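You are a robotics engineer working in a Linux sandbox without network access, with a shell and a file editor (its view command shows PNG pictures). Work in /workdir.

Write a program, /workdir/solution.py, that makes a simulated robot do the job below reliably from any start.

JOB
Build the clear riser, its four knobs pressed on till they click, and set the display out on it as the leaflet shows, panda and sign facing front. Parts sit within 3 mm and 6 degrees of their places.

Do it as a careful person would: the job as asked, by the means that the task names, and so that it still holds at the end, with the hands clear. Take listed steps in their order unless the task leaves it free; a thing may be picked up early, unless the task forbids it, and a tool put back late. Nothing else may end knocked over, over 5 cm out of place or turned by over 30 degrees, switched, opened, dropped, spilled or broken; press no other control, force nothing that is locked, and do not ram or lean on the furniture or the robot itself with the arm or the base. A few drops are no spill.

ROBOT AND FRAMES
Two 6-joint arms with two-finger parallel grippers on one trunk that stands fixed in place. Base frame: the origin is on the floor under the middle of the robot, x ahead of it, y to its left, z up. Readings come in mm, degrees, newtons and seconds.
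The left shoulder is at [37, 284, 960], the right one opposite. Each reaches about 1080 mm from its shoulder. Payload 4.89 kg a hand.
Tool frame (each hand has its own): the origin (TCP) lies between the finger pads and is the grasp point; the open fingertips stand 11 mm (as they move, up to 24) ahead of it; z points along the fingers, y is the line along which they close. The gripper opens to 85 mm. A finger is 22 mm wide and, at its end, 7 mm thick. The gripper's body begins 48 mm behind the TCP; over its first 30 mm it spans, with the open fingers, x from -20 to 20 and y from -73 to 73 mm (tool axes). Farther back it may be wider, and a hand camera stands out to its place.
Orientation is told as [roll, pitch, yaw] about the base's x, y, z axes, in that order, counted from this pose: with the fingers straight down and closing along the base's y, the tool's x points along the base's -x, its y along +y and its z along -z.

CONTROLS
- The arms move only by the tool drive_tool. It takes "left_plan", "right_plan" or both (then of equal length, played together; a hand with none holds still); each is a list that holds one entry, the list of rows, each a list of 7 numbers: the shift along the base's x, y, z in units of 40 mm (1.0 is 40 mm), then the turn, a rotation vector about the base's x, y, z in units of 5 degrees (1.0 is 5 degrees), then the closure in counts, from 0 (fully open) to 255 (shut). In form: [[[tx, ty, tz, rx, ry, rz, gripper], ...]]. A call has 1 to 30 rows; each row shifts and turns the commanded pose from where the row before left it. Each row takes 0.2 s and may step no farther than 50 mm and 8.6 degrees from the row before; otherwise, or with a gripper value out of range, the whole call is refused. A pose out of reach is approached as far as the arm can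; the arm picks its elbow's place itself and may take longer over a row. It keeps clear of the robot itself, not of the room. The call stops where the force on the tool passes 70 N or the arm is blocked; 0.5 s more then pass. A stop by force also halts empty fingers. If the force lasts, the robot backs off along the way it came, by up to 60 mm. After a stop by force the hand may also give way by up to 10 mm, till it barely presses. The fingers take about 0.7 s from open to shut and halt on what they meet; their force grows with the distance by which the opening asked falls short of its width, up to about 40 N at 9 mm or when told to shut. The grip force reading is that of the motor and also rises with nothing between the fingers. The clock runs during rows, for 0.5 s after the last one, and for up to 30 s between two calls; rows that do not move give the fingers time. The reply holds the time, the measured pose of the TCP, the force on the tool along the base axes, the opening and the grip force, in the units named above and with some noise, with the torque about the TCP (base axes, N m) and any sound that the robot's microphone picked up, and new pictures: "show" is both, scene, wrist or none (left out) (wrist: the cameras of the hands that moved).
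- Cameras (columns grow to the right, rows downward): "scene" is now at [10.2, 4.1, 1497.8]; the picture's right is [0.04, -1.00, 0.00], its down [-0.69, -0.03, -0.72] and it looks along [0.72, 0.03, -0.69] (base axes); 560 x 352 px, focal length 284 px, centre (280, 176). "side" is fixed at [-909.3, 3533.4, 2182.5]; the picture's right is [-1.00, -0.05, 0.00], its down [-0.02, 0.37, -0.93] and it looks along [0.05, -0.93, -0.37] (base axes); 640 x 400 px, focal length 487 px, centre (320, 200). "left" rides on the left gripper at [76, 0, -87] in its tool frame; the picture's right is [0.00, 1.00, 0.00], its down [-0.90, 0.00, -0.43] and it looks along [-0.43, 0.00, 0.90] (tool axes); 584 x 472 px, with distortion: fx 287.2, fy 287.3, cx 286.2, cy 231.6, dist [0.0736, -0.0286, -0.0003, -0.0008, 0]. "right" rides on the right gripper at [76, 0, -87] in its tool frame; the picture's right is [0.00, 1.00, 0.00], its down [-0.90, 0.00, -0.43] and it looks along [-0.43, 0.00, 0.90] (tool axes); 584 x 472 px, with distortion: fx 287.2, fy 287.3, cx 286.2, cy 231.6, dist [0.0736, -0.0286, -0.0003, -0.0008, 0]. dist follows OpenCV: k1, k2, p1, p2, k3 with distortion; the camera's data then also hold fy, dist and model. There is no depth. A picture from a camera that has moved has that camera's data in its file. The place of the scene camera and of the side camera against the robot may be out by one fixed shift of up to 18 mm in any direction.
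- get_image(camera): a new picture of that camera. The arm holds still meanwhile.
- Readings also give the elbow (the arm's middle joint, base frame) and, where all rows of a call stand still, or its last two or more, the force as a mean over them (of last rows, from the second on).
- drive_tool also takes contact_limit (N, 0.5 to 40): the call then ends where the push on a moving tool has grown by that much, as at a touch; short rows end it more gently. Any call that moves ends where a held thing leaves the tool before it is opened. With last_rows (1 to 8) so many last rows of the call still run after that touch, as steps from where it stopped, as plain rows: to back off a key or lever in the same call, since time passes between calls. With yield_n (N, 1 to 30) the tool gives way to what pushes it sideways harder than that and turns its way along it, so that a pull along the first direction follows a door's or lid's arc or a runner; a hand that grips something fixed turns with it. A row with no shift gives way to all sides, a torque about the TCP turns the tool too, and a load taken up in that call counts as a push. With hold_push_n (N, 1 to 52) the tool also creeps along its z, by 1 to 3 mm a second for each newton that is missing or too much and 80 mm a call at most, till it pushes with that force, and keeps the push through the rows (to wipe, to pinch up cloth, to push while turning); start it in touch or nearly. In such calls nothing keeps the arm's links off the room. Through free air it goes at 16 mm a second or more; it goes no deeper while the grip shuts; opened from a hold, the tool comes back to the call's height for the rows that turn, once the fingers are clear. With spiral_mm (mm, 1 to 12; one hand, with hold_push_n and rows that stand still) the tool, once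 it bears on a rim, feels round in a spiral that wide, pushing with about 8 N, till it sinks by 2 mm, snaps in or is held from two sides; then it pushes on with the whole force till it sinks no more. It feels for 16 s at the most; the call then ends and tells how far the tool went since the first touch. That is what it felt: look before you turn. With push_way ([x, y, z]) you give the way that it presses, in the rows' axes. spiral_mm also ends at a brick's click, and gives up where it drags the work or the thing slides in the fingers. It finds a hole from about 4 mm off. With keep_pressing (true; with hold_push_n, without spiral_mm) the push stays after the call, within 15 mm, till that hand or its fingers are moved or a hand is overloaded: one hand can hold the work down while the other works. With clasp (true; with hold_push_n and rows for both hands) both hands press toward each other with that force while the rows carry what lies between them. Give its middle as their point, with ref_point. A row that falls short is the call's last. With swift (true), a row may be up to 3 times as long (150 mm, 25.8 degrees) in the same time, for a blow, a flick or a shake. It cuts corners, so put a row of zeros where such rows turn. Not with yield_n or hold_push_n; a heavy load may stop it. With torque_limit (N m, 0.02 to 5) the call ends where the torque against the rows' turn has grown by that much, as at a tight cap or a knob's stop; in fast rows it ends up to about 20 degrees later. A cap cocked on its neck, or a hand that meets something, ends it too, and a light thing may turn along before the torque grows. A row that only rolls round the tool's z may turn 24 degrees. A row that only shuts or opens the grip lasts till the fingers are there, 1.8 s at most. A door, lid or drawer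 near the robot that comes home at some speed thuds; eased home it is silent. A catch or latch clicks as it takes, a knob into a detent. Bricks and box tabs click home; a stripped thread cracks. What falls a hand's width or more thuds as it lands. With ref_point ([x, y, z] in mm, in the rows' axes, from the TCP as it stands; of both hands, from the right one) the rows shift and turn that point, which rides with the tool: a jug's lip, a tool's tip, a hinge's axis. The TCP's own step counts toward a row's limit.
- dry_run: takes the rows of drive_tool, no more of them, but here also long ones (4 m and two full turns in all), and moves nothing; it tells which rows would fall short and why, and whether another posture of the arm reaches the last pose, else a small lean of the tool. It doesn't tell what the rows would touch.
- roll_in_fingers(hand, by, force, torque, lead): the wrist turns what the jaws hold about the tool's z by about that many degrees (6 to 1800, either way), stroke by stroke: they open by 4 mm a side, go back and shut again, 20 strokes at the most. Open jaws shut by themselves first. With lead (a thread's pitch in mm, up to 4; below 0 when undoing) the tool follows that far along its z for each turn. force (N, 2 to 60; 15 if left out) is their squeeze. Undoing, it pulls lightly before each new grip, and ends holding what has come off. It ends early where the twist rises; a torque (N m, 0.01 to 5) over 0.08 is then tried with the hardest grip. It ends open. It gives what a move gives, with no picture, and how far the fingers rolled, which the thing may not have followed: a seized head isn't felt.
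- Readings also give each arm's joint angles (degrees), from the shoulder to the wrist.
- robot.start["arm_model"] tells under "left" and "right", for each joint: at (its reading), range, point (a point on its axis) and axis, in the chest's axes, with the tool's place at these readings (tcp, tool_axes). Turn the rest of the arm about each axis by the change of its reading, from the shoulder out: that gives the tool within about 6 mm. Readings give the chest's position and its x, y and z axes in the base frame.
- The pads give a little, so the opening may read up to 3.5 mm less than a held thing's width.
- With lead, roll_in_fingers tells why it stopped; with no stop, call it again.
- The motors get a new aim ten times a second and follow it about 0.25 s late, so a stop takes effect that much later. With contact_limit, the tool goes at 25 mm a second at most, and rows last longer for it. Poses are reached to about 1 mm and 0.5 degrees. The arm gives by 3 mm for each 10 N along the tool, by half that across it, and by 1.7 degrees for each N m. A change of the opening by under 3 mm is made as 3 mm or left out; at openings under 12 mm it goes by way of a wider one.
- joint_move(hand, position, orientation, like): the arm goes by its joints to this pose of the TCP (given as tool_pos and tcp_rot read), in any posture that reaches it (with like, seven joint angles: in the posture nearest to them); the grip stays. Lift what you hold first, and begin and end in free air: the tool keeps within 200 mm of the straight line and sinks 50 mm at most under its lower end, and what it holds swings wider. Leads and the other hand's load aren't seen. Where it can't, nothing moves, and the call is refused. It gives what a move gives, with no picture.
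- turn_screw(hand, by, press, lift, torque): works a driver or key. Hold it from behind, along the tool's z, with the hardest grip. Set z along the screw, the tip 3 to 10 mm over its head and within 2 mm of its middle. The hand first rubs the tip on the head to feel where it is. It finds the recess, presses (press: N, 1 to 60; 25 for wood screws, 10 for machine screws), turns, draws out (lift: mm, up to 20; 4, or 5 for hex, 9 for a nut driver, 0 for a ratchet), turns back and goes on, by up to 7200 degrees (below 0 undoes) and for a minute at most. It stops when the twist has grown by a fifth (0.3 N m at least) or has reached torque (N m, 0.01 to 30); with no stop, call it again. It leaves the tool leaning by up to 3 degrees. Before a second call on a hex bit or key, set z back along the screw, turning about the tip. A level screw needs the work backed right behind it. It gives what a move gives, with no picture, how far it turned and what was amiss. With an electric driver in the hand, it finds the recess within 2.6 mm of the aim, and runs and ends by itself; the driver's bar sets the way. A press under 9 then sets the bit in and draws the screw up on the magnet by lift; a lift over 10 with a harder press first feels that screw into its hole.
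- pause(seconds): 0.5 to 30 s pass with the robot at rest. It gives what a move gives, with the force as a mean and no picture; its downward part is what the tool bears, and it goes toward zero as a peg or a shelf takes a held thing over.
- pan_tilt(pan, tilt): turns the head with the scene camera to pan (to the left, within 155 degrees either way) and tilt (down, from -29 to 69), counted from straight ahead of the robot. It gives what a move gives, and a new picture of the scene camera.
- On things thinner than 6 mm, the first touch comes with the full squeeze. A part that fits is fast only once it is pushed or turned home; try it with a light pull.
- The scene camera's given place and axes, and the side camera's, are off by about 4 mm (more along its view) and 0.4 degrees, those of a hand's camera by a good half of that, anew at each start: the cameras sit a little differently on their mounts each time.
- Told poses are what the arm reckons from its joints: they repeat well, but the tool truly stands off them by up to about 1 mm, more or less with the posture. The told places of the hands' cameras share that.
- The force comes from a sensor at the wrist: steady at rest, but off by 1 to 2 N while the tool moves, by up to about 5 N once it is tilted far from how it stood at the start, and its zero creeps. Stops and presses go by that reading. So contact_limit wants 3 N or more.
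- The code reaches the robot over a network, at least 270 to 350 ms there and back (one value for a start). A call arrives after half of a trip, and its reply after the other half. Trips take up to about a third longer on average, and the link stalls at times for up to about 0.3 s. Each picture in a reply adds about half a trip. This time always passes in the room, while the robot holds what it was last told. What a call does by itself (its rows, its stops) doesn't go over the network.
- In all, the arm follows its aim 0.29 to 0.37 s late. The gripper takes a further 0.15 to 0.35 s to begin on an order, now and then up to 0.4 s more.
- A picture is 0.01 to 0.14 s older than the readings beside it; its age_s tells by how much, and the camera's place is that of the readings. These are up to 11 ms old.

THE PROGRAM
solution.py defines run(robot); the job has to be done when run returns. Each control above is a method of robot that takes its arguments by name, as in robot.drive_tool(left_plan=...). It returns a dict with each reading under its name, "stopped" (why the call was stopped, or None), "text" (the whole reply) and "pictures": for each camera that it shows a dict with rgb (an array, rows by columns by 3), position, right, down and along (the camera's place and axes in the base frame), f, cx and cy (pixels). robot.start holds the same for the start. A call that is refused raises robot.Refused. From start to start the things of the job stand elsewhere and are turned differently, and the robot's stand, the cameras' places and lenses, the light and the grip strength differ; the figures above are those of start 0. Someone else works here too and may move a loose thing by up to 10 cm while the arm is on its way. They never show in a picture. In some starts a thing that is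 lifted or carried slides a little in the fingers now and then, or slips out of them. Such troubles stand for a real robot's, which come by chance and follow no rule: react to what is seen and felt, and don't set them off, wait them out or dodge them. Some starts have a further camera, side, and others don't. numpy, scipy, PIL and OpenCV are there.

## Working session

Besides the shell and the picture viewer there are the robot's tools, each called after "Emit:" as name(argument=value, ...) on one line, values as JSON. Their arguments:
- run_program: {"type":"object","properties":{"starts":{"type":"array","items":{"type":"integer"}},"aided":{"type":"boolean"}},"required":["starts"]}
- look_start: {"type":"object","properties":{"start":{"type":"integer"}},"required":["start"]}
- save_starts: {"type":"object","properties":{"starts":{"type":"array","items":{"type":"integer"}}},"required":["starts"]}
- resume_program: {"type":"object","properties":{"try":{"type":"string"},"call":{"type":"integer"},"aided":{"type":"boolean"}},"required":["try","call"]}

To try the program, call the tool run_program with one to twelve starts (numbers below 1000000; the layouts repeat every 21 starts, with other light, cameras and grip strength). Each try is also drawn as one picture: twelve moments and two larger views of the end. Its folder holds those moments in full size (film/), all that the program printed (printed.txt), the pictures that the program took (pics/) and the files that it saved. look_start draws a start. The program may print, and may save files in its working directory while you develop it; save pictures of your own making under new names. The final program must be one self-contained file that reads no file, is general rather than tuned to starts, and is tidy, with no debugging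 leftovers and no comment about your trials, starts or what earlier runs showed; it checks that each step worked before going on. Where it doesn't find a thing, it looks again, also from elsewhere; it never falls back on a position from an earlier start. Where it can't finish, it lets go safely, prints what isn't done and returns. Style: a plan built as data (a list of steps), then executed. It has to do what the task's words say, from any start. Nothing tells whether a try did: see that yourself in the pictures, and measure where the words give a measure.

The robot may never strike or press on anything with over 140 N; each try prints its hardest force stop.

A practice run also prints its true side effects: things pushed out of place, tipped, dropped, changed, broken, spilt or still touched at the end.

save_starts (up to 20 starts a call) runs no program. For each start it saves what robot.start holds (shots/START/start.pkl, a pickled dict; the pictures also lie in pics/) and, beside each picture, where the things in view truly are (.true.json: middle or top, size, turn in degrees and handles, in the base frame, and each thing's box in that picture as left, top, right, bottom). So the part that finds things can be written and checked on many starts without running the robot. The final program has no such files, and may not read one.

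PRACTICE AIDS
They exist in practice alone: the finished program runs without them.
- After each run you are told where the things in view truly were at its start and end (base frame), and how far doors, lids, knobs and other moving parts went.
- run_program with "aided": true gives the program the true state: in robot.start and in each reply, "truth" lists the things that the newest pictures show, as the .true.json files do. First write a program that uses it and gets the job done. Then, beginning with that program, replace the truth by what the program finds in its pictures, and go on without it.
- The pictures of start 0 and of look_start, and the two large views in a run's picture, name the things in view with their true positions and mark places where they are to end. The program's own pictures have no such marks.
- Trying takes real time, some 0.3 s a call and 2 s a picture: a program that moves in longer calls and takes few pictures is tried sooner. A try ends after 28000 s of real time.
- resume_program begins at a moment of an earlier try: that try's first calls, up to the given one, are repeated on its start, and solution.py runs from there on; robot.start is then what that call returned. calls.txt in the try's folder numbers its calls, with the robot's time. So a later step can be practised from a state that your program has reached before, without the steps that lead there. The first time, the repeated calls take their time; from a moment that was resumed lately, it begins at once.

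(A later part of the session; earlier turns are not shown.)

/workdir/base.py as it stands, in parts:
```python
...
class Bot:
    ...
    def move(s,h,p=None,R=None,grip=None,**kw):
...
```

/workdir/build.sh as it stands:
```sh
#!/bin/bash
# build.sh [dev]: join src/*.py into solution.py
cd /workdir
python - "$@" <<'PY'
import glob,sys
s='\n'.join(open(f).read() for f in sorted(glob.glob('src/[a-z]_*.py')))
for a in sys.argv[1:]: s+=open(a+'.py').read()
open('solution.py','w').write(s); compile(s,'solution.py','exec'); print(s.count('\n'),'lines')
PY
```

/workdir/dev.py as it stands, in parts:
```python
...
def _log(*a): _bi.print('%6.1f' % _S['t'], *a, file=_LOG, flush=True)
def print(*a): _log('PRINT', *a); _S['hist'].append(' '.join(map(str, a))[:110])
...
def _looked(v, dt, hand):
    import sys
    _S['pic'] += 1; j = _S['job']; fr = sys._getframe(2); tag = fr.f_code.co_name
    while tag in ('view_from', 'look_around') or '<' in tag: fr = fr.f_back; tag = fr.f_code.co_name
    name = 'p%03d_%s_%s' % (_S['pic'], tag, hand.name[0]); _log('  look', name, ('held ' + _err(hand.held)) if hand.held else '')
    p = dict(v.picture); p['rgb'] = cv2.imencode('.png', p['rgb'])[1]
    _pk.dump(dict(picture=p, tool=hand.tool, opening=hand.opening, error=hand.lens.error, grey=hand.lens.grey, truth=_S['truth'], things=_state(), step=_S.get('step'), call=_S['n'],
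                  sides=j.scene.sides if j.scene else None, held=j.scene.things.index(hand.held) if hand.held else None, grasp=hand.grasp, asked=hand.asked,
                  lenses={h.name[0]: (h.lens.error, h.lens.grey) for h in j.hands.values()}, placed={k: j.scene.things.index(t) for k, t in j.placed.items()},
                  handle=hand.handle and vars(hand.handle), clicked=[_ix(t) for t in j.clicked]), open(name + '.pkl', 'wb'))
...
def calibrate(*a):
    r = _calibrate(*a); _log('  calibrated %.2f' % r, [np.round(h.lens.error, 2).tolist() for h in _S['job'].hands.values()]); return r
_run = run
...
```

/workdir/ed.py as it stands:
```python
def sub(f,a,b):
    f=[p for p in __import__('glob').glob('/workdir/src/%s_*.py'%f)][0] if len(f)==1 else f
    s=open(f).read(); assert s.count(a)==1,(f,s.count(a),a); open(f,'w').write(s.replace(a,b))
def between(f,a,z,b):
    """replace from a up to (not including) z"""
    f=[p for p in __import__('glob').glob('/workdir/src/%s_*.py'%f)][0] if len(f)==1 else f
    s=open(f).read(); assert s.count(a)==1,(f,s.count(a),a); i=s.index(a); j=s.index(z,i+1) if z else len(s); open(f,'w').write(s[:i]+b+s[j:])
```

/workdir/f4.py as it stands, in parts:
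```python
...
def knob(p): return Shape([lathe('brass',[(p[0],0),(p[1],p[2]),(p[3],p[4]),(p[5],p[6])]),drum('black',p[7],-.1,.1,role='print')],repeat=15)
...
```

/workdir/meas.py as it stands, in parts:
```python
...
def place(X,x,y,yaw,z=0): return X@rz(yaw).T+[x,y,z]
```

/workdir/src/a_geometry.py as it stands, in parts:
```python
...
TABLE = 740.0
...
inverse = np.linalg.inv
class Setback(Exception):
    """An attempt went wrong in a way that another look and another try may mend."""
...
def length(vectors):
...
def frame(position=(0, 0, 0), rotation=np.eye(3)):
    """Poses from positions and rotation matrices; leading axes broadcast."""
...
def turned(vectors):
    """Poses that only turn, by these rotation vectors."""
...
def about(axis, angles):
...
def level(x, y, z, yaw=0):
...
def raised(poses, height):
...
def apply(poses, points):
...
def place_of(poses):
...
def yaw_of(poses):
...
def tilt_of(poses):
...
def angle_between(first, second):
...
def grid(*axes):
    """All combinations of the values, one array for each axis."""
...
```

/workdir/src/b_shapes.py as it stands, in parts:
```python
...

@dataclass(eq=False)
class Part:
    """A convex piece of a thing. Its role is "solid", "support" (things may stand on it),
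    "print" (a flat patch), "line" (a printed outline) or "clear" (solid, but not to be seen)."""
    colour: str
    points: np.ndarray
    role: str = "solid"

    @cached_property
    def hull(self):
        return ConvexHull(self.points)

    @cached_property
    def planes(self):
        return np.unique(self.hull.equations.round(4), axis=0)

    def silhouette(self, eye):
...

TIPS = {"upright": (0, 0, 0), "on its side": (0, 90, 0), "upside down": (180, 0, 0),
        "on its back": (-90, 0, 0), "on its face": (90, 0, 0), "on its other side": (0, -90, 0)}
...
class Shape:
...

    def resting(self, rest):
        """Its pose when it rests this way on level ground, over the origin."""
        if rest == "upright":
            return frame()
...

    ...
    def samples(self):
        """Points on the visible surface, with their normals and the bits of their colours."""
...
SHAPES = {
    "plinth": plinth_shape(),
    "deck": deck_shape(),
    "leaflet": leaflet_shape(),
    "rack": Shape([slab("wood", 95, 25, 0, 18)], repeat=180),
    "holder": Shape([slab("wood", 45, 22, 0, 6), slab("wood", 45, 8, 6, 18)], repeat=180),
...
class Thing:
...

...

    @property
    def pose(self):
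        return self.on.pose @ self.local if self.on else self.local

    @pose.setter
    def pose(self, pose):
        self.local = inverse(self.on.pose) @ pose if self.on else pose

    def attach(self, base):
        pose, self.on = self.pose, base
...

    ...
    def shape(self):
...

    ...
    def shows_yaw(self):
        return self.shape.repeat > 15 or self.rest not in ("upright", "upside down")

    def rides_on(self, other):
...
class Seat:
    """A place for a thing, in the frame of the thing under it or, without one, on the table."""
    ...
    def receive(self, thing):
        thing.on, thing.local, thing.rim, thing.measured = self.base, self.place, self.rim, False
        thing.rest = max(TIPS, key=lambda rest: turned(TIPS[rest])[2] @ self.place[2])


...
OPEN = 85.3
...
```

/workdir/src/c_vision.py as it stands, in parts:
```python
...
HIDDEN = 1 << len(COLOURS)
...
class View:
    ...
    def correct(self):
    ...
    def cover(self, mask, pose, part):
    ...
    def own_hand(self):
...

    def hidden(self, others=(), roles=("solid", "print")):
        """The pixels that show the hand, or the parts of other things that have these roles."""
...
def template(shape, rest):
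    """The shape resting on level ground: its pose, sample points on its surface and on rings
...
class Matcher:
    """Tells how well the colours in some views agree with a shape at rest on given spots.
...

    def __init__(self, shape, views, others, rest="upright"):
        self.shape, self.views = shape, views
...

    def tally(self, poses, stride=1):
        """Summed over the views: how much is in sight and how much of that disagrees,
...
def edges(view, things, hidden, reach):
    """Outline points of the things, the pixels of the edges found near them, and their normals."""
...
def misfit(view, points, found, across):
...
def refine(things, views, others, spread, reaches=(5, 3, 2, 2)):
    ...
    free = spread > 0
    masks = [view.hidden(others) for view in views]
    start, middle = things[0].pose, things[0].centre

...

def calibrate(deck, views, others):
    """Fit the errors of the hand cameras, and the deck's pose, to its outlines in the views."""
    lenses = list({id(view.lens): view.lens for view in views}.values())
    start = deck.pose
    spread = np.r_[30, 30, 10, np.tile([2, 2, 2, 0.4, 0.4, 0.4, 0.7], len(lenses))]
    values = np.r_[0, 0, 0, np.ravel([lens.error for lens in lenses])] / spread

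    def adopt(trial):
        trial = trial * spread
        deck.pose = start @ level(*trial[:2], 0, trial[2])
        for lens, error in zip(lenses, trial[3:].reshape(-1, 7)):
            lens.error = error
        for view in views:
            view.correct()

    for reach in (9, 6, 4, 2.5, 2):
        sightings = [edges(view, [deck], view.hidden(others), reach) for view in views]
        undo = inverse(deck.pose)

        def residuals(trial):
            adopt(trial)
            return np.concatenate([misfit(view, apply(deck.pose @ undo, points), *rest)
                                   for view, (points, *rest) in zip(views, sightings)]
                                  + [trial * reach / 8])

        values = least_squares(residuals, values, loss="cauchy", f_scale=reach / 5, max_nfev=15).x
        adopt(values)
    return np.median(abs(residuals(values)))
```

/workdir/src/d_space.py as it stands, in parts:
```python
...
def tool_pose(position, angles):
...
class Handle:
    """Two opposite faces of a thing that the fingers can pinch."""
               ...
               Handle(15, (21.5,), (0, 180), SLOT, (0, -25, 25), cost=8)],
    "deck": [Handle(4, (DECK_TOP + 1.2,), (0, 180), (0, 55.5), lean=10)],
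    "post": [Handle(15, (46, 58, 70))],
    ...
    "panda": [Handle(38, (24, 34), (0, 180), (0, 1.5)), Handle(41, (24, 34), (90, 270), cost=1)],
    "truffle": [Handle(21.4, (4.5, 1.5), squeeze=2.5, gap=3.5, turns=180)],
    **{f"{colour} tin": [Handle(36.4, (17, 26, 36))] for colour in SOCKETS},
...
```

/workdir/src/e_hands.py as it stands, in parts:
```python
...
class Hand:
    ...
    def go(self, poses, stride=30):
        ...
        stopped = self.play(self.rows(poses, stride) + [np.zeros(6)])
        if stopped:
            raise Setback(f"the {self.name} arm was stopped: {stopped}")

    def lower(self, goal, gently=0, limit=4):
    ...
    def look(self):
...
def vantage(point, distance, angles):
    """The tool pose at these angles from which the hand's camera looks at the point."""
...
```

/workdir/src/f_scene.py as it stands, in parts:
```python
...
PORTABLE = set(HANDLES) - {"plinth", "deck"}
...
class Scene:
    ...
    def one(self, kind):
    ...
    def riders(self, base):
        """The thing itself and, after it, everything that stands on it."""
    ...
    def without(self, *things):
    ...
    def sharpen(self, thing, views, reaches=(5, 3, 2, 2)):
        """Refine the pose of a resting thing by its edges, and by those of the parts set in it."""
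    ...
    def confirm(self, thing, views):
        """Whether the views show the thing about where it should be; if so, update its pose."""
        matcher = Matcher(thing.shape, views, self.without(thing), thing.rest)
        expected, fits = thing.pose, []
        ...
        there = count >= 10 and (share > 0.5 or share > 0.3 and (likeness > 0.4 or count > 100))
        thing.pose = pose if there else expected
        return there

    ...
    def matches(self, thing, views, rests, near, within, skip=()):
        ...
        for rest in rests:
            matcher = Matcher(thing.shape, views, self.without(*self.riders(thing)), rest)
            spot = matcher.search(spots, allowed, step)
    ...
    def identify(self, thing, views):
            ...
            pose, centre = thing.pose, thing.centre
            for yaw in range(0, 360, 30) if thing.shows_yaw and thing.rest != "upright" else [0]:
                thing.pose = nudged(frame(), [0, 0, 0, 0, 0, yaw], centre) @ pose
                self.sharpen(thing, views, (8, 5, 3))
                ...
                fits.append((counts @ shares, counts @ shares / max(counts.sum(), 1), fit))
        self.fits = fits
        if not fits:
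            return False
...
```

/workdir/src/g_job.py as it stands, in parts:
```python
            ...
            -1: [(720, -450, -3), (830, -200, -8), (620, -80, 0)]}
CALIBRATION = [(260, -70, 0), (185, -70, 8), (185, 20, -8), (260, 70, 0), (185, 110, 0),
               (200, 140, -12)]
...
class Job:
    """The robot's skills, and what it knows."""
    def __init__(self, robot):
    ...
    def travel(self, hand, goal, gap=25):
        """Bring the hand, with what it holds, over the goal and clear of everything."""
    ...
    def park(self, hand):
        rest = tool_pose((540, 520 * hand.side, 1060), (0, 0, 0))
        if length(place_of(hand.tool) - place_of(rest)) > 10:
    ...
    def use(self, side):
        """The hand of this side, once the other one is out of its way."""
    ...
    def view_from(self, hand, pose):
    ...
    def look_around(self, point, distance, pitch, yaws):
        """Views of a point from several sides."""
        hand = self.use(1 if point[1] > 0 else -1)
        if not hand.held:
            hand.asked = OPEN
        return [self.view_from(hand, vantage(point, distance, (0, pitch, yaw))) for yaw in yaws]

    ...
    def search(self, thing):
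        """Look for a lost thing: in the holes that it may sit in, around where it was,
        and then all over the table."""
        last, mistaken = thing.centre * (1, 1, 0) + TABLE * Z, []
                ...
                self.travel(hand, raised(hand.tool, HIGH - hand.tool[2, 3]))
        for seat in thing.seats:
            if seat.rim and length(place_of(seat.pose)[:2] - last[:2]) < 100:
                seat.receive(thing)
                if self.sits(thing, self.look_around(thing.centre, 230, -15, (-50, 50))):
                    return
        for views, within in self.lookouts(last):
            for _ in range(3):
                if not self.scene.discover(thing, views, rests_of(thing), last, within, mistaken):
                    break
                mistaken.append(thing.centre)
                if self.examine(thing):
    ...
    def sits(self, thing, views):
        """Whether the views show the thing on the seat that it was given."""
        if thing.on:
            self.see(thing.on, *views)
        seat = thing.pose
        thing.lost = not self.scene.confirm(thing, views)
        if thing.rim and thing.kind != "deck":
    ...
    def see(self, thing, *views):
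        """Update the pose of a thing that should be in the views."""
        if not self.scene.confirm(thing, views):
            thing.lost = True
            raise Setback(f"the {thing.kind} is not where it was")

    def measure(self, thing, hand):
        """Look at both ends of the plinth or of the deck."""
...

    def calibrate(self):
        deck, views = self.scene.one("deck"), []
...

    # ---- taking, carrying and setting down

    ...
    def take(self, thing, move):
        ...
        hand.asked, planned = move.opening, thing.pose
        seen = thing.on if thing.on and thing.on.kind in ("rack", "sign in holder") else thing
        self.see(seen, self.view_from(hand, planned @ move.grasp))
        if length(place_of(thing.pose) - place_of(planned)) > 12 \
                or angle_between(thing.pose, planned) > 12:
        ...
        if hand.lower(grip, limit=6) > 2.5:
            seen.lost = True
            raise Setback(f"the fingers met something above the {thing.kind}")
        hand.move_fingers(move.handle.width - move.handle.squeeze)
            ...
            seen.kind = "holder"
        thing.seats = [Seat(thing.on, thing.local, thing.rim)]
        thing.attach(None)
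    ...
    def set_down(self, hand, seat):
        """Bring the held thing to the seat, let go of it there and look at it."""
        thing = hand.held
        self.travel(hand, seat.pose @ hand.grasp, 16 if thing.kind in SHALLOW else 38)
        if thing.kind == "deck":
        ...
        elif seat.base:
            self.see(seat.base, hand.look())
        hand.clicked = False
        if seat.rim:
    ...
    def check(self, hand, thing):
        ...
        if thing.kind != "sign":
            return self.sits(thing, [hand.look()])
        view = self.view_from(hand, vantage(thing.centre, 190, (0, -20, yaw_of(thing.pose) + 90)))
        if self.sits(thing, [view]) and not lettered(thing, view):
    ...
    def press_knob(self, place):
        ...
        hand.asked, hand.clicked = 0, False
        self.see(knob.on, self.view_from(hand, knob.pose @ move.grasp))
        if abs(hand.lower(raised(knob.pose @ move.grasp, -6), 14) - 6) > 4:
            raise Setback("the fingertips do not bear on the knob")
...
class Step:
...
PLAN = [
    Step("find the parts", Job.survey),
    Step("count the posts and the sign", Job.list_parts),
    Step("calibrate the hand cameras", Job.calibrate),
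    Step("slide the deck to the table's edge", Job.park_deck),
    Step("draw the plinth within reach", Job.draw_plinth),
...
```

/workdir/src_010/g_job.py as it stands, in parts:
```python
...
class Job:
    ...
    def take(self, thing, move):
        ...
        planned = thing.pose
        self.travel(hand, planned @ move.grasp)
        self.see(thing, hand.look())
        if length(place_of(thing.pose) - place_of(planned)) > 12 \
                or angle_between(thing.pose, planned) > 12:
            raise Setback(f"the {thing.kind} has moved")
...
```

```bash
cd /workdir && cp -r src src_015 && python - <<'E'
from ed import *
# ---- vision
between('c','    def hidden(self, others=(), roles','    @cached_property\n    def colours','''    def hidden(self, others=(), thing=None):
        """The pixels that show the hand, or other things that may hide the thing or pass for it."""
        mask = self.own_hand.copy()
        for other in others:
            hides = {"solid": True, "print": True, "line": other.rides_on(thing),
                     "support": thing and thing.shape.radius > 90 and not thing.rides_on(other)}
            for part in other.shape.parts:
                if hides.get(part.role):
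                    self.cover(mask, other.pose, part)
        return cv2.dilate(mask, np.ones((5, 5), np.uint8)) > 0

''')
between('c','    def __init__(self, shape, views, others, rest="upright"):','    def tally','''    def __init__(self, thing, views, others, rest):
        self.shape, self.views = thing.shape, views
        self.rest, *self.samples, self.weights = template(thing.shape, rest)
        self.images = [np.where(view.hidden(others, thing), HIDDEN, view.colours) for view in views]

''')
sub('c','''    masks = [view.hidden(others) for view in views]
    start, middle''','''    masks = [view.hidden(others, things[0]) for view in views]
    start, middle''')
between('c','def calibrate(deck, views, others):',None,'''def calibrate(deck, views, others):
    """Fit the errors of one camera, and the deck's pose, to the deck's outlines in its views.
    Returns by how many pixels the outlines typically still miss."""
    start, lens = deck.pose, views[0].lens
    spread = np.array([30, 30, 10, 2, 2, 2, 0.3, 0.3, 0.3, 0.7])
    values = np.r_[0, 0, 0, lens.error] / spread

    def adopt(trial):
        x, y, yaw, *lens.error = trial * spread
        deck.pose = start @ level(x, y, 0, yaw)
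        for view in views:
            view.correct()

    for reach in (9, 6, 4, 2.5, 2):
        sightings = [edges(view, [deck], view.hidden(others), reach) for view in views]
        undo = inverse(deck.pose)

        def residuals(trial):
            adopt(trial)
            return np.concatenate([misfit(view, apply(deck.pose @ undo, points), *rest)
                                   for view, (points, *rest) in zip(views, sightings)]
                                  + [trial * reach / 8] * 8)

        values = least_squares(residuals, values, loss="cauchy", f_scale=reach / 5, max_nfev=25).x
        adopt(values)
    return np.median(abs(residuals(values)))
''')
sub('c','''        x, y, yaw, *lens.error = trial * spread
        deck.pose''','''        (x, y, yaw), lens.error = np.split(trial * spread, [3])
        deck.pose''')
# ---- scene
sub('f','Matcher(thing.shape, views, self.without(thing), thing.rest)','Matcher(thing, views, self.without(thing), thing.rest)')
sub('f','Matcher(thing.shape, views, self.without(*self.riders(thing)), rest)','Matcher(thing, views, self.without(*self.riders(thing)), rest)')
sub('f','''        thing.pose = pose if there else expected
''','''        if thing.measured and len(views) == 1:
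            # One picture only touches up a measured pose: the more it shows, the more it counts.
            shift = place_of(pose) - place_of(expected)
            there = there and (length(shift) < 2.5 or count > 150)
            pose = frame(shift * count / (count + 60)) @ expected
        thing.pose = pose if there else expected
''')
sub('f','        self.fits = fits\n','')
# ---- shapes
sub('b','''    def attach(self, base):''','''    @property
    def seat(self):
        return Seat(self.on, self.local, self.rim)

    def lose(self):
        self.lost, self.seats = True, [self.seat]

    def attach(self, base):''')
# ---- grasps
sub('d','''(0, 55.5), lean=10)]''','''(0, 55.5), lean=25)]''')
sub('d','''    "truffle": [Handle(21.4, (4.5, 1.5), squeeze=2.5, gap=3.5, turns=180)],''',
'''    "truffle": [Handle(21.4, (4.5, 1.5), (90,), squeeze=2.5, gap=3.5, turns=180),
                Handle(21.4, (4.5, 1.5), squeeze=2.5, gap=3.5, cost=8)],''')
# ---- hands
sub('e','''        if stopped:
            raise Setback(f"the {self.name} arm was stopped: {stopped}")
''','''        if stopped or length(place_of(self.tool) - place_of(poses[-1])) > 12:
            raise Setback(f"the {self.name} arm did not get through ({stopped or 'it fell short'})")
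''')
# ---- job
between('g','CALIBRATION = ','HIGH = ','''# Where along the deck the camera looks, from how far, and the tool's yaw and pitch.
CALIBRATION = [(110, 260, -70, 0), (110, 185, -40, 8), (-80, 185, -40, -8), (-80, 260, 20, 0),
               (-80, 185, 70, 8), (110, 185, 70, -8), (110, 260, 130, 0), (20, 200, 140, -12)]
''')
sub('g','rest = tool_pose((540, 520 * hand.side, 1060), (0, 0, 0))','rest = tool_pose((630, 520 * hand.side, 1060), (0, 0, 0))')
sub('g','''        hand = self.use(1 if point[1] > 0 else -1)
        if not hand.held:
            hand.asked = OPEN
''','''        busy = [side for side, hand in self.hands.items() if hand.held]
        hand = self.use(busy[0] if busy else 1 if point[1] > 0 else -1)
        if not busy:
            hand.asked = OPEN
''')
between('g','        for seat in thing.seats:\n','        for views, within in self.lookouts','''        for seat in thing.seats:
            near = length(place_of(seat.pose)[:2] - last[:2]) < 100
            if near and (seat.rim or thing.kind not in PORTABLE):
                seat.receive(thing)
                views = self.look_around(thing.centre, 190 + thing.shape.radius / 2, -15, (-50, 50))
                if thing.on:
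                    self.see(thing.on, *views)
                if self.sits(thing, views):
                    return
''')
sub('g','''        """Look for a lost thing: in the holes that it may sit in, around where it was,
        and then all over the table."""''','''        """Look for a lost thing: on the seats that it may still be on, around where it was,
        and then all over the table."""''')
sub('g','''        if thing.on:
            self.see(thing.on, *views)
        seat = thing.pose
''','''        seat = thing.pose
''')
sub('g','''            thing.lost = True
            raise Setback(f"the {thing.kind} is not where it was")
''','''            thing.lose()
            raise Setback(f"the {thing.kind} is not where it was")

    def glance(self, hand, base):
        """Update the pose of what is under the hand, from higher up if too little of it shows."""
        here, view = hand.tool, hand.look()
        if not self.scene.confirm(base, [view]):
            view = self.view_from(hand, raised(here, 110))
            self.see(base, view)
            self.travel(hand, here, 16)
        return view
''')
between('g','    def calibrate(self):','    # ---- taking, carrying','''    def calibrate(self, side):
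        deck, hand = self.scene.one("deck"), self.use(side)
        middle = deck.centre * (1, 1, 0) + TABLE * Z
        views = [self.view_from(hand, vantage(middle + side * along * Y, far, (0, pitch, -side * yaw)))
                 for along, far, yaw, pitch in CALIBRATION]
        self.scene.sharpen(deck, views, (12, 8, 5))
        if calibrate(deck, views, self.scene.without(deck)) > 0.5:
            hand.lens.error = np.zeros(7)
            deck.lose()
            raise Setback("the pictures of the deck disagree")

    def review(self):
        """Go over the first pictures again, now that the cameras are known better."""
        for view in self.first_views:
            view.correct()
        for thing in self.scene.without(self.scene.one("deck")):
            if thing.on is None:
                self.scene.confirm(thing, self.first_views)

''')
sub('g','''    Step("calibrate the hand cameras", Job.calibrate),
''','''    Step("calibrate the right camera", Job.calibrate, (-1,)),
    Step("calibrate the left camera", Job.calibrate, (1,)),
    Step("place the parts more exactly", Job.review),
''')
sub('g','''        seen = thing.on if thing.on and thing.on.kind in ("rack", "sign in holder") else thing
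        self.see(seen, self.view_from(hand, planned @ move.grasp))
''','''        self.travel(hand, planned @ move.grasp)
        seen = thing.on if thing.rim and thing.kind != "deck" else thing
        self.glance(hand, seen)
''')
sub('g','''            seen.lost = True
            raise Setback(f"the fingers met''','''            thing.lose()
            raise Setback(f"the fingers met''')
sub('g','''            seen.lost = True
            raise Setback(f"the fingers did''','''            thing.lose()
            raise Setback(f"the fingers did''')
sub('g','thing.seats = [Seat(thing.on, thing.local, thing.rim)]','thing.seats = [thing.seat]')
sub('g','''        thing = hand.held
        self.travel(hand, seat.pose''','''        thing = self.use(hand.side).held
        self.travel(hand, seat.pose''')
sub('g','''            self.see(seat.base, hand.look())
        hand.clicked''','''            self.glance(hand, seat.base)
        hand.clicked''')
sub('g','''            return self.sits(thing, [hand.look()])
''','''            return self.sits(thing, [self.glance(hand, thing.on)])
''')
sub('g','''        self.see(knob.on, self.view_from(hand, knob.pose @ move.grasp))
''','''        self.travel(hand, knob.pose @ move.grasp)
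        self.glance(hand, knob.on)
''')
sub('dev.py',"while tag in ('view_from', 'look_around')","while tag in ('view_from', 'look_around', 'glance')")
sub('dev.py',"_log('  calibrated %.2f' % r, [np.round(h.lens.error, 2).tolist() for h in _S['job'].hands.values()])","_log('  calibrated %.2f' % r, np.round(a[1][0].lens.error, 2).tolist(), place_of(a[0].pose), '%.2f' % yaw_of(a[0].pose))")
E
cat > x4.py <<'E'

def _both(job):
    for side in (1, -1):
        p = job.scene.one('plinth'); job.measure(p, job.use(side)); _log('MEASURED', side, place_of(p.pose), '%.2f' % yaw_of(p.pose))
PLAN[5:] = [Step('both', _both)]
E
./build.sh dev x4; grep -n "Lens\|lens" src/g_job.py
```

```text
1894 lines
71:            hand.lens.grey = balance(views[-3:])
164:            hand.lens.error = np.zeros(7)
```

Emit:
run_program(starts=[2,13,1,3], aided=true)

```text
start 2: the program ran to its end; ended at 133 s after 56 calls; force stops 0; side effects: none; picture: runs/016_start2/film.png
truly, at the start (base frame, mm): riser plinth middle [886.0, -51.0, 756.0], turned -95.0 degrees; riser post middle [924.0, 331.0, 801.0], turned -86.0 degrees; riser post middle [927.0, 283.0, 801.0], turned -86.0 degrees; riser post middle [930.0, 235.0, 801.0], turned -86.0 degrees; riser post middle [933.0, 187.0, 801.0], turned -86.0 degrees; clear riser deck middle [684.0, -63.0, 755.0], turned -95.0 degrees; small cocoa tub middle [868.0, -457.0, 784.0], turned 138.0 degrees; small cocoa tub middle [1133.0, -289.0, 784.0], turned 85.0 degrees; panda ornament middle [822.0, -323.0, 780.0], turned 153.0 degrees; oblong sweet dish middle [1026.0, -314.0, 750.0], turned 87.0 degrees; foil truffle middle [866.0, -547.0, 750.0], turned -105.0 degrees; foil truffle middle [662.0, -339.0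, 750.0], turned 154.0 degrees; foil truffle middle [755.0, -348.0, 750.0], turned -39.0 degrees; roast sample tin middle [681.0, 217.0, 771.0], turned -125.0 degrees; roast sample tin middle [940.0, 420.0, 771.0], turned 119.0 degrees; roast sample tin middle [774.0, 209.0, 771.0], turned 160.0 degrees
truly, at the end (base frame, mm): riser plinth middle [886.0, -51.0, 756.0], turned -95.0 degrees; riser post middle [924.0, 331.0, 801.0], turned -86.0 degrees; riser post middle [927.0, 283.0, 801.0], turned -86.0 degrees; riser post middle [930.0, 235.0, 801.0], turned -86.0 degrees; riser post middle [933.0, 187.0, 801.0], turned -86.0 degrees; clear riser deck middle [684.0, -63.0, 755.0], turned -95.0 degrees; small cocoa tub middle [868.0, -457.0, 784.0], turned 138.0 degrees; small cocoa tub middle [1133.0, -289.0, 784.0], turned 85.0 degrees; panda ornament middle [822.0, -323.0, 780.0], turned 153.0 degrees; oblong sweet dish middle [1026.0, -314.0, 750.0], turned 87.0 degrees; foil truffle middle [662.0, -339.0, 750.0], turned 154.0 degrees; foil truffle middle [755.0, -348.0, 750.0], turned -39.0 degrees; roast sample tin middle [681.0, 217.0, 771.0], turned -125.0 degrees; roast sample tin middle [940.0, 420.0, 771.0], turned 119.0 degrees; roast sample tin middle [774.0, 209.0, 771.0], turned 160.0 degrees; cocoa sign middle [716.0, -433.0, 776.0], turned -103.0 degrees
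0 setbacks; ['The riser is built and the display is set out.']

start 13: the program ran to its end; ended at 133 s after 56 calls; force stops 0; side effects: none; picture: runs/016_start13/film.png
truly, at the start (base frame, mm): riser plinth middle [1009.0, -108.0, 756.0], turned -170.0 degrees; riser post middle [941.0, 372.0, 801.0], turned -102.0 degrees; riser post middle [931.0, 325.0, 801.0], turned -102.0 degrees; riser post middle [921.0, 278.0, 801.0], turned -102.0 degrees; riser post middle [911.0, 231.0, 801.0], turned -102.0 degrees; clear riser deck middle [690.0, 36.0, 755.0], turned -90.0 degrees; small cocoa tub middle [650.0, -211.0, 784.0], turned 112.0 degrees; small cocoa tub middle [755.0, -475.0, 784.0], turned -90.0 degrees; panda ornament middle [737.0, -272.0, 780.0], turned -63.0 degrees; oblong sweet dish middle [835.0, -365.0, 750.0], turned 82.0 degrees; foil truffle middle [950.0, -472.0, 750.0], turned -77.0 degrees; foil truffle middle [601.0, -108.0, 750.0], turned -79.0 degrees; foil truffle middle [749.0, -393.0, 750.0], turned 155.0 degrees; roast sample tin middle [653.0, 380.0, 771.0], turned -5.0 degrees; roast sample tin middle [791.0, 489.0, 771.0], turned 13.0 degrees; roast sample tin middle [805.0, 200.0, 771.0], turned 44.0 degrees
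truly, at the end (base frame, mm): riser plinth middle [1009.0, -108.0, 756.0], turned -170.0 degrees; riser post middle [941.0, 372.0, 801.0], turned -102.0 degrees; riser post middle [931.0, 325.0, 801.0], turned -102.0 degrees; riser post middle [921.0, 278.0, 801.0], turned -102.0 degrees; riser post middle [911.0, 231.0, 801.0], turned -102.0 degrees; clear riser deck middle [690.0, 36.0, 755.0], turned -90.0 degrees; small cocoa tub middle [650.0, -211.0, 784.0], turned 112.0 degrees; small cocoa tub middle [755.0, -475.0, 784.0], turned -90.0 degrees; panda ornament middle [737.0, -272.0, 780.0], turned -63.0 degrees; oblong sweet dish middle [835.0, -365.0, 750.0], turned 82.0 degrees; foil truffle middle [601.0, -108.0, 750.0], turned -79.0 degrees; roast sample tin middle [653.0, 380.0, 771.0], turned -5.0 degrees; roast sample tin middle [791.0, 489.0, 771.0], turned 13.0 degrees; roast sample tin middle [805.0, 200.0, 771.0], turned 44.0 degrees; cocoa sign middle [648.0, -344.0, 776.0], turned -72.0 degrees; sign rest middle [648.0, -344.0, 749.0], turned -72.0 degrees
0 setbacks; ['The riser is built and the display is set out.']

start 1: the program ran to its end; ended at 127 s after 56 calls; force stops 0; side effects: none; picture: runs/016_start1/film.png
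truly, at the start (base frame, mm): riser plinth middle [876.0, 27.0, 756.0], turned -90.0 degrees; riser post middle [939.0, 475.0, 801.0], turned -90.0 degrees; riser post middle [939.0, 427.0, 801.0], turned -90.0 degrees; riser post middle [938.0, 379.0, 801.0], turned -90.0 degrees; riser post middle [938.0, 331.0, 801.0], turned -90.0 degrees; clear riser deck middle [689.0, 26.0, 755.0], turned -93.0 degrees; small cocoa tub middle [920.0, -256.0, 784.0], turned -78.0 degrees; small cocoa tub middle [816.0, -359.0, 784.0], turned 62.0 degrees; panda ornament middle [674.0, -206.0, 780.0], turned -101.0 degrees; oblong sweet dish middle [816.0, -251.0, 750.0], turned -90.0 degrees; foil truffle middle [627.0, -301.0, 750.0], turned -73.0 degrees; foil truffle middle [983.0, -298.0, 750.0], turned -39.0 degrees; foil truffle middle [723.0, -460.0, 750.0], turned -142.0 degrees; roast sample tin middle [747.0, 532.0, 771.0], turned -28.0 degrees; roast sample tin middle [765.0, 286.0, 771.0], turned 31.0 degrees; roast sample tin middle [848.0, 566.0, 771.0], turned 125.0 degrees
truly, at the end (base frame, mm): riser plinth middle [876.0, 27.0, 756.0], turned -90.0 degrees; riser post middle [939.0, 475.0, 801.0], turned -90.0 degrees; riser post middle [939.0, 427.0, 801.0], turned -90.0 degrees; riser post middle [938.0, 379.0, 801.0], turned -90.0 degrees; riser post middle [938.0, 331.0, 801.0], turned -90.0 degrees; clear riser deck middle [689.0, 26.0, 755.0], turned -93.0 degrees; small cocoa tub middle [920.0, -256.0, 784.0], turned -78.0 degrees; small cocoa tub middle [816.0, -359.0, 784.0], turned 62.0 degrees; panda ornament middle [674.0, -206.0, 780.0], turned -101.0 degrees; oblong sweet dish middle [816.0, -251.0, 750.0], turned -90.0 degrees; foil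 truffle middle [627.0, -301.0, 750.0], turned -73.0 degrees; roast sample tin middle [747.0, 532.0, 771.0], turned -28.0 degrees; roast sample tin middle [765.0, 286.0, 771.0], turned 31.0 degrees; roast sample tin middle [848.0, 566.0, 771.0], turned 125.0 degrees; cocoa sign middle [695.0, -305.0, 776.0], turned -98.0 degrees; sign rest middle [695.0, -305.0, 749.0], turned -98.0 degrees
0 setbacks; ['The riser is built and the display is set out.']

start 3: the program ran to its end; ended at 131 s after 56 calls; force stops 0; side effects: none; picture: runs/016_start3/film.png
truly, at the start (base frame, mm): riser plinth middle [879.0, -37.0, 756.0], turned -87.0 degrees; riser post middle [910.0, 385.0, 801.0], turned -84.0 degrees; riser post middle [915.0, 337.0, 801.0], turned -84.0 degrees; riser post middle [920.0, 289.0, 801.0], turned -84.0 degrees; riser post middle [926.0, 242.0, 801.0], turned -84.0 degrees; clear riser deck middle [690.0, -37.0, 755.0], turned -90.0 degrees; small cocoa tub middle [1060.0, -173.0, 784.0], turned 88.0 degrees; small cocoa tub middle [933.0, -379.0, 784.0], turned 168.0 degrees; panda ornament middle [743.0, -440.0, 780.0], turned -159.0 degrees; oblong sweet dish middle [846.0, -343.0, 750.0], turned -179.0 degrees; foil truffle middle [811.0, -425.0, 750.0], turned -88.0 degrees; foil truffle middle [1017.0, -425.0, 750.0], turned 54.0 degrees; foil truffle middle [673.0, -436.0, 750.0], turned -13.0 degrees; roast sample tin middle [703.0, 196.0, 771.0], turned 15.0 degrees; roast sample tin middle [707.0, 341.0, 771.0], turned 28.0 degrees; roast sample tin middle [995.0, 249.0, 771.0], turned 15.0 degrees
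truly, at the end (base frame, mm): riser plinth middle [879.0, -37.0, 756.0], turned -87.0 degrees; riser post middle [910.0, 385.0, 801.0], turned -84.0 degrees; riser post middle [915.0, 337.0, 801.0], turned -84.0 degrees; riser post middle [920.0, 289.0, 801.0], turned -84.0 degrees; riser post middle [926.0, 242.0, 801.0], turned -84.0 degrees; clear riser deck middle [690.0, -37.0, 755.0], turned -90.0 degrees; small cocoa tub middle [1060.0, -173.0, 784.0], turned 88.0 degrees; small cocoa tub middle [933.0, -379.0, 784.0], turned 168.0 degrees; panda ornament middle [743.0, -440.0, 780.0], turned -159.0 degrees; oblong sweet dish middle [846.0, -343.0, 750.0], turned -179.0 degrees; foil truffle middle [1017.0, -425.0, 750.0], turned 54.0 degrees; roast sample tin middle [703.0, 196.0, 771.0], turned 15.0 degrees; roast sample tin middle [707.0, 341.0, 771.0], turned 28.0 degrees; roast sample tin middle [995.0, 249.0, 771.0], turned 15.0 degrees; cocoa sign middle [749.0, -318.0, 776.0], turned -106.0 degrees; sign rest middle [749.0, -318.0, 749.0], turned -106.0 degrees
0 setbacks; ['The riser is built and the display is set out.']
```

```bash
cd /workdir && for s in 2 13 1 3; do echo == $s; grep -E 'calibrated|MEASURED|confirm plinth' runs/016_start$s/log.txt | cut -c1-150 | sed 's/  */ /g'; done
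```

```text
== 2
 63.9 calibrated 0.14 [0.88, -0.59, 1.29, 0.14, 0.26, 0.16, -0.47] [683.3 -62.8 740. ] -95.16
 101.8 calibrated 0.15 [-1.57, 2.99, -2.38, 0.21, -0.13, 0.01, -0.35] [684.2 -62.7 740. ] -95.07
 101.8 confirm plinth True n 1225 share 0.82 like 0.74 [885. -50.4 740. ] -95.0 err [-1.1 0.6 0. ] yaw 0.0 tilt 0.0/0
 117.4 confirm plinth True n 817 share 0.85 like 0.67 [885.8 -50.4 740. ] -95.0 err [-0.3 0.6 0. ] yaw -0.0 tilt 0.0/0
 117.4 MEASURED 1 [885.8 -50.4 740. ] -95.01
 132.1 confirm plinth True n 816 share 0.86 like 0.69 [884.8 -50.7 740. ] -95.0 err [-1.3 0.3 0. ] yaw -0.0 tilt 0.0/0
 132.1 MEASURED -1 [884.8 -50.7 740. ] -95.01
== 13
 65.5 calibrated 0.12 [1.0, 0.04, -0.93, 0.17, -0.01, -0.08, -0.1] [690.4 36.6 740. ] -89.94
 103.3 calibrated 0.15 [0.55, 0.65, 1.74, -0.04, -0.05, -0.06, 0.05] [689.4 35.9 740. ] -90.03
 103.3 confirm plinth True n 975 share 0.80 like 0.68 [1008.5 -107. 740. ] -170.1 err [-0.5 1.1 0. ] yaw -0.1 tilt 0.0/0
 117.8 confirm plinth True n 658 share 0.79 like 0.68 [1007.5 -107.6 740. ] -170.2 err [-1.5 0.5 0. ] yaw -0.2 tilt 0.0/0
 117.8 MEASURED 1 [1007.5 -107.6 740. ] -170.16
 132.3 confirm plinth True n 556 share 0.76 like 0.77 [1008.4 -106.9 740. ] -170.0 err [-0.6 1.2 0. ] yaw -0.0 tilt 0.0/0
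 132.3 MEASURED -1 [1008.4 -106.9 740. ] -170.00
== 1
 61.9 calibrated 0.15 [-2.15, 0.5, 2.06, 0.2, 0.25, -0.09, -0.58] [688.9 25.7 740. ] -92.77
 97.5 calibrated 0.14 [1.93, 0.05, 3.6, 0.03, 0.43, -0.02, 0.22] [688.5 25.5 740. ] -92.68
 97.5 confirm plinth True n 1129 share 0.77 like 0.74 [876. 26.7 740. ] -90.1 err [-0.1 -0.3 0. ] yaw -0.1 tilt 0.0/0
 112.0 confirm plinth True n 741 share 0.79 like 0.68 [875.9 26.4 740. ] -90.0 err [-0.2 -0.6 0. ] yaw 0.0 tilt 0.0/0
 112.0 MEASURED 1 [875.9 26.4 740. ] -89.99
 126.4 confirm plinth True n 849 share 0.89 like 0.64 [876.2 26.5 740. ] -90.1 err [ 0.1 -0.5 0. ] yaw -0.1 tilt 0.0/0
 126.4 MEASURED -1 [876.2 26.5 740. ] -90.05
== 3
 63.8 calibrated 0.13 [1.63, 0.98, 0.75, -0.01, -0.06, 0.23, -0.21] [690.4 -37.5 740. ] -89.98
 100.6 calibrated 0.14 [-1.99, -2.43, 2.27, 0.1, 0.06, -0.05, -0.27] [690.7 -36.5 740. ] -89.87
 100.6 confirm plinth True n 1261 share 0.85 like 0.72 [878.6 -37.3 740. ] -86.9 err [-0.5 -0.3 0. ] yaw 0.1 tilt 0.0/0
 115.4 confirm plinth True n 817 share 0.82 like 0.71 [878.8 -36.6 740. ] -86.9 err [-0.3 0.3 0. ] yaw 0.1 tilt 0.0/0
 115.4 MEASURED 1 [878.8 -36.6 740. ] -86.89
 130.1 confirm plinth True n 766 share 0.82 like 0.68 [878.5 -37.7 740. ] -86.9 err [-0.6 -0.7 0. ] yaw 0.1 tilt 0.0/0
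 130.1 MEASURED -1 [878.5 -37.7 740. ] -86.91
```

```bash
cd /workdir && python - <<'E'
from ed import *
between('b','TIPS = {','@dataclass(eq=False)\nclass Shape','''# The ways of resting, by how far the thing has tipped over and has rolled about its own axis.
RESTS = {"upright": (0, 0), "upside down": (180, 0),
         **{f"lying {roll}": (90, roll) for roll in range(0, 360, 45)}}


def tipped(rest):
    return about(Y, RESTS[rest][0]) @ about(Z, RESTS[rest][1])


''')
between('b','    def resting(self, rest):','    @cached_property\n    def solids','''    def settle(self, rest, most):
        """Rock it by up to so many degrees till its weight lies lowest: that pose and height."""
        poses = turned(np.transpose(grid(*[np.arange(-most, most + 1)] * 2, 0))) @ tipped(rest)
        below = poses[:, 2, :3] @ (self.samples[0].mean(0) - self.points).T
        cost = below.max(1) + 0.01 * angle_between(poses, tipped(rest))
        return poses[cost.argmin()], cost.min()

    @cache
    def resting(self, rest):
        """Its pose when it rests this way on level ground, over the origin."""
        if rest == "upright":
            return frame()
        pose = self.settle(rest, 12)[0] @ frame(-self.middle)
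        return raised(pose, -apply(pose, self.points)[:, 2].min())

    @cached_property
    def rests(self):
        """The ways in which it can rest without being held up."""
        return [rest for rest, (_, roll) in RESTS.items() if roll < self.repeat
                and self.settle(rest, 12)[1] < self.settle(rest, 30)[1] + 1.5]

''')
sub('b','max(TIPS, key=lambda rest: turned(TIPS[rest])[2] @ self.place[2])','max(RESTS, key=lambda rest: tipped(rest)[2] @ self.place[2])')
sub('f','''            for yaw in range(0, 360, 30) if thing.shows_yaw and thing.rest != "upright" else [0]:
''','''            step = 30 if thing.shape.radius < 20 else 180
            for yaw in range(0, 360, step) if "lying" in thing.rest else [0]:
''')
sub('b','''self.rest not in ("upright", "upside down")''','''"lying" in self.rest''')
E
cat > t15.py <<'E'
from tv import *
for k in sorted(PORTABLE):
    s=SHAPES[k]; print(k,s.samples[0].mean(0),[(r,'%.0f/%.0f h%.1f'%(tilt_of(s.resting(r)),angle_between(s.resting(r),tipped(r)),apply(s.resting(r),[s.middle])[0,2])) for r in s.rests])
E
python t15.py; grep -n "TIPS\|self.rest\[2" src/*.py
```

```text
blue tin [-0.   0.  36.3] [('upright', '0/0 h30.8'), ('upside down', '180/0 h30.8'), ('lying 0', '89/7 h18.0')]
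dish [ 0.1  0.2 11.4] [('upright', '0/0 h10.0'), ('upside down', '180/0 h10.0'), ('lying 0', '90/0 h27.8')]
green tub [ 1.   1.1 48.7] [('upright', '0/0 h44.0'), ('upside down', '180/0 h43.9'), ('lying 0', '89/1 h28.4'), ('lying 90', '89/1 h22.4')]
knob [-0.   0.1  7.1] [('upright', '0/0 h8.9'), ('upside down', '180/0 h9.1'), ('lying 0', '90/7 h9.9')]
orange tin [-0.   0.  36.3] [('upright', '0/0 h30.8'), ('upside down', '180/0 h30.8'), ('lying 0', '89/7 h18.0')]
panda [-0.5 -3.  29.7] [('upright', '0/0 h39.5'), ('lying 0', '97/14 h22.1'), ('lying 45', '102/16 h22.1'), ('lying 90', '101/11 h20.3'), ('lying 135', '102/16 h22.1'), ('lying 180', '97/14 h22.1'), ('lying 225', '99/11 h20.5'), ('lying 270', '101/13 h19.6'), ('lying 315', '99/11 h20.5')]
post [ 0.1 -0.1 58.1] [('lying 0', '90/0 h7.5')]
red tub [ 1.   1.1 48.7] [('upright', '0/0 h44.0'), ('upside down', '180/0 h43.9'), ('lying 0', '89/1 h28.4'), ('lying 90', '89/1 h22.4')]
sign [-0.8  0.  30.3] [('lying 90', '90/0 h2.0'), ('lying 270', '90/0 h2.0')]
truffle [-0.   0.3  7.7] [('upright', '0/0 h9.8'), ('upside down', '180/0 h9.8'), ('lying 0', '93/8 h10.6')]
yellow tin [-0.   0.  36.3] [('upright', '0/0 h30.8'), ('upside down', '180/0 h30.8'), ('lying 0', '89/7 h18.0')]
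src/c_vision.py:237:        repeat = self.shape.repeat if abs(self.rest[2, 2]) > 0.99 else 360
```

```bash
cd /workdir && ./build.sh dev
```

```text
1902 lines
```

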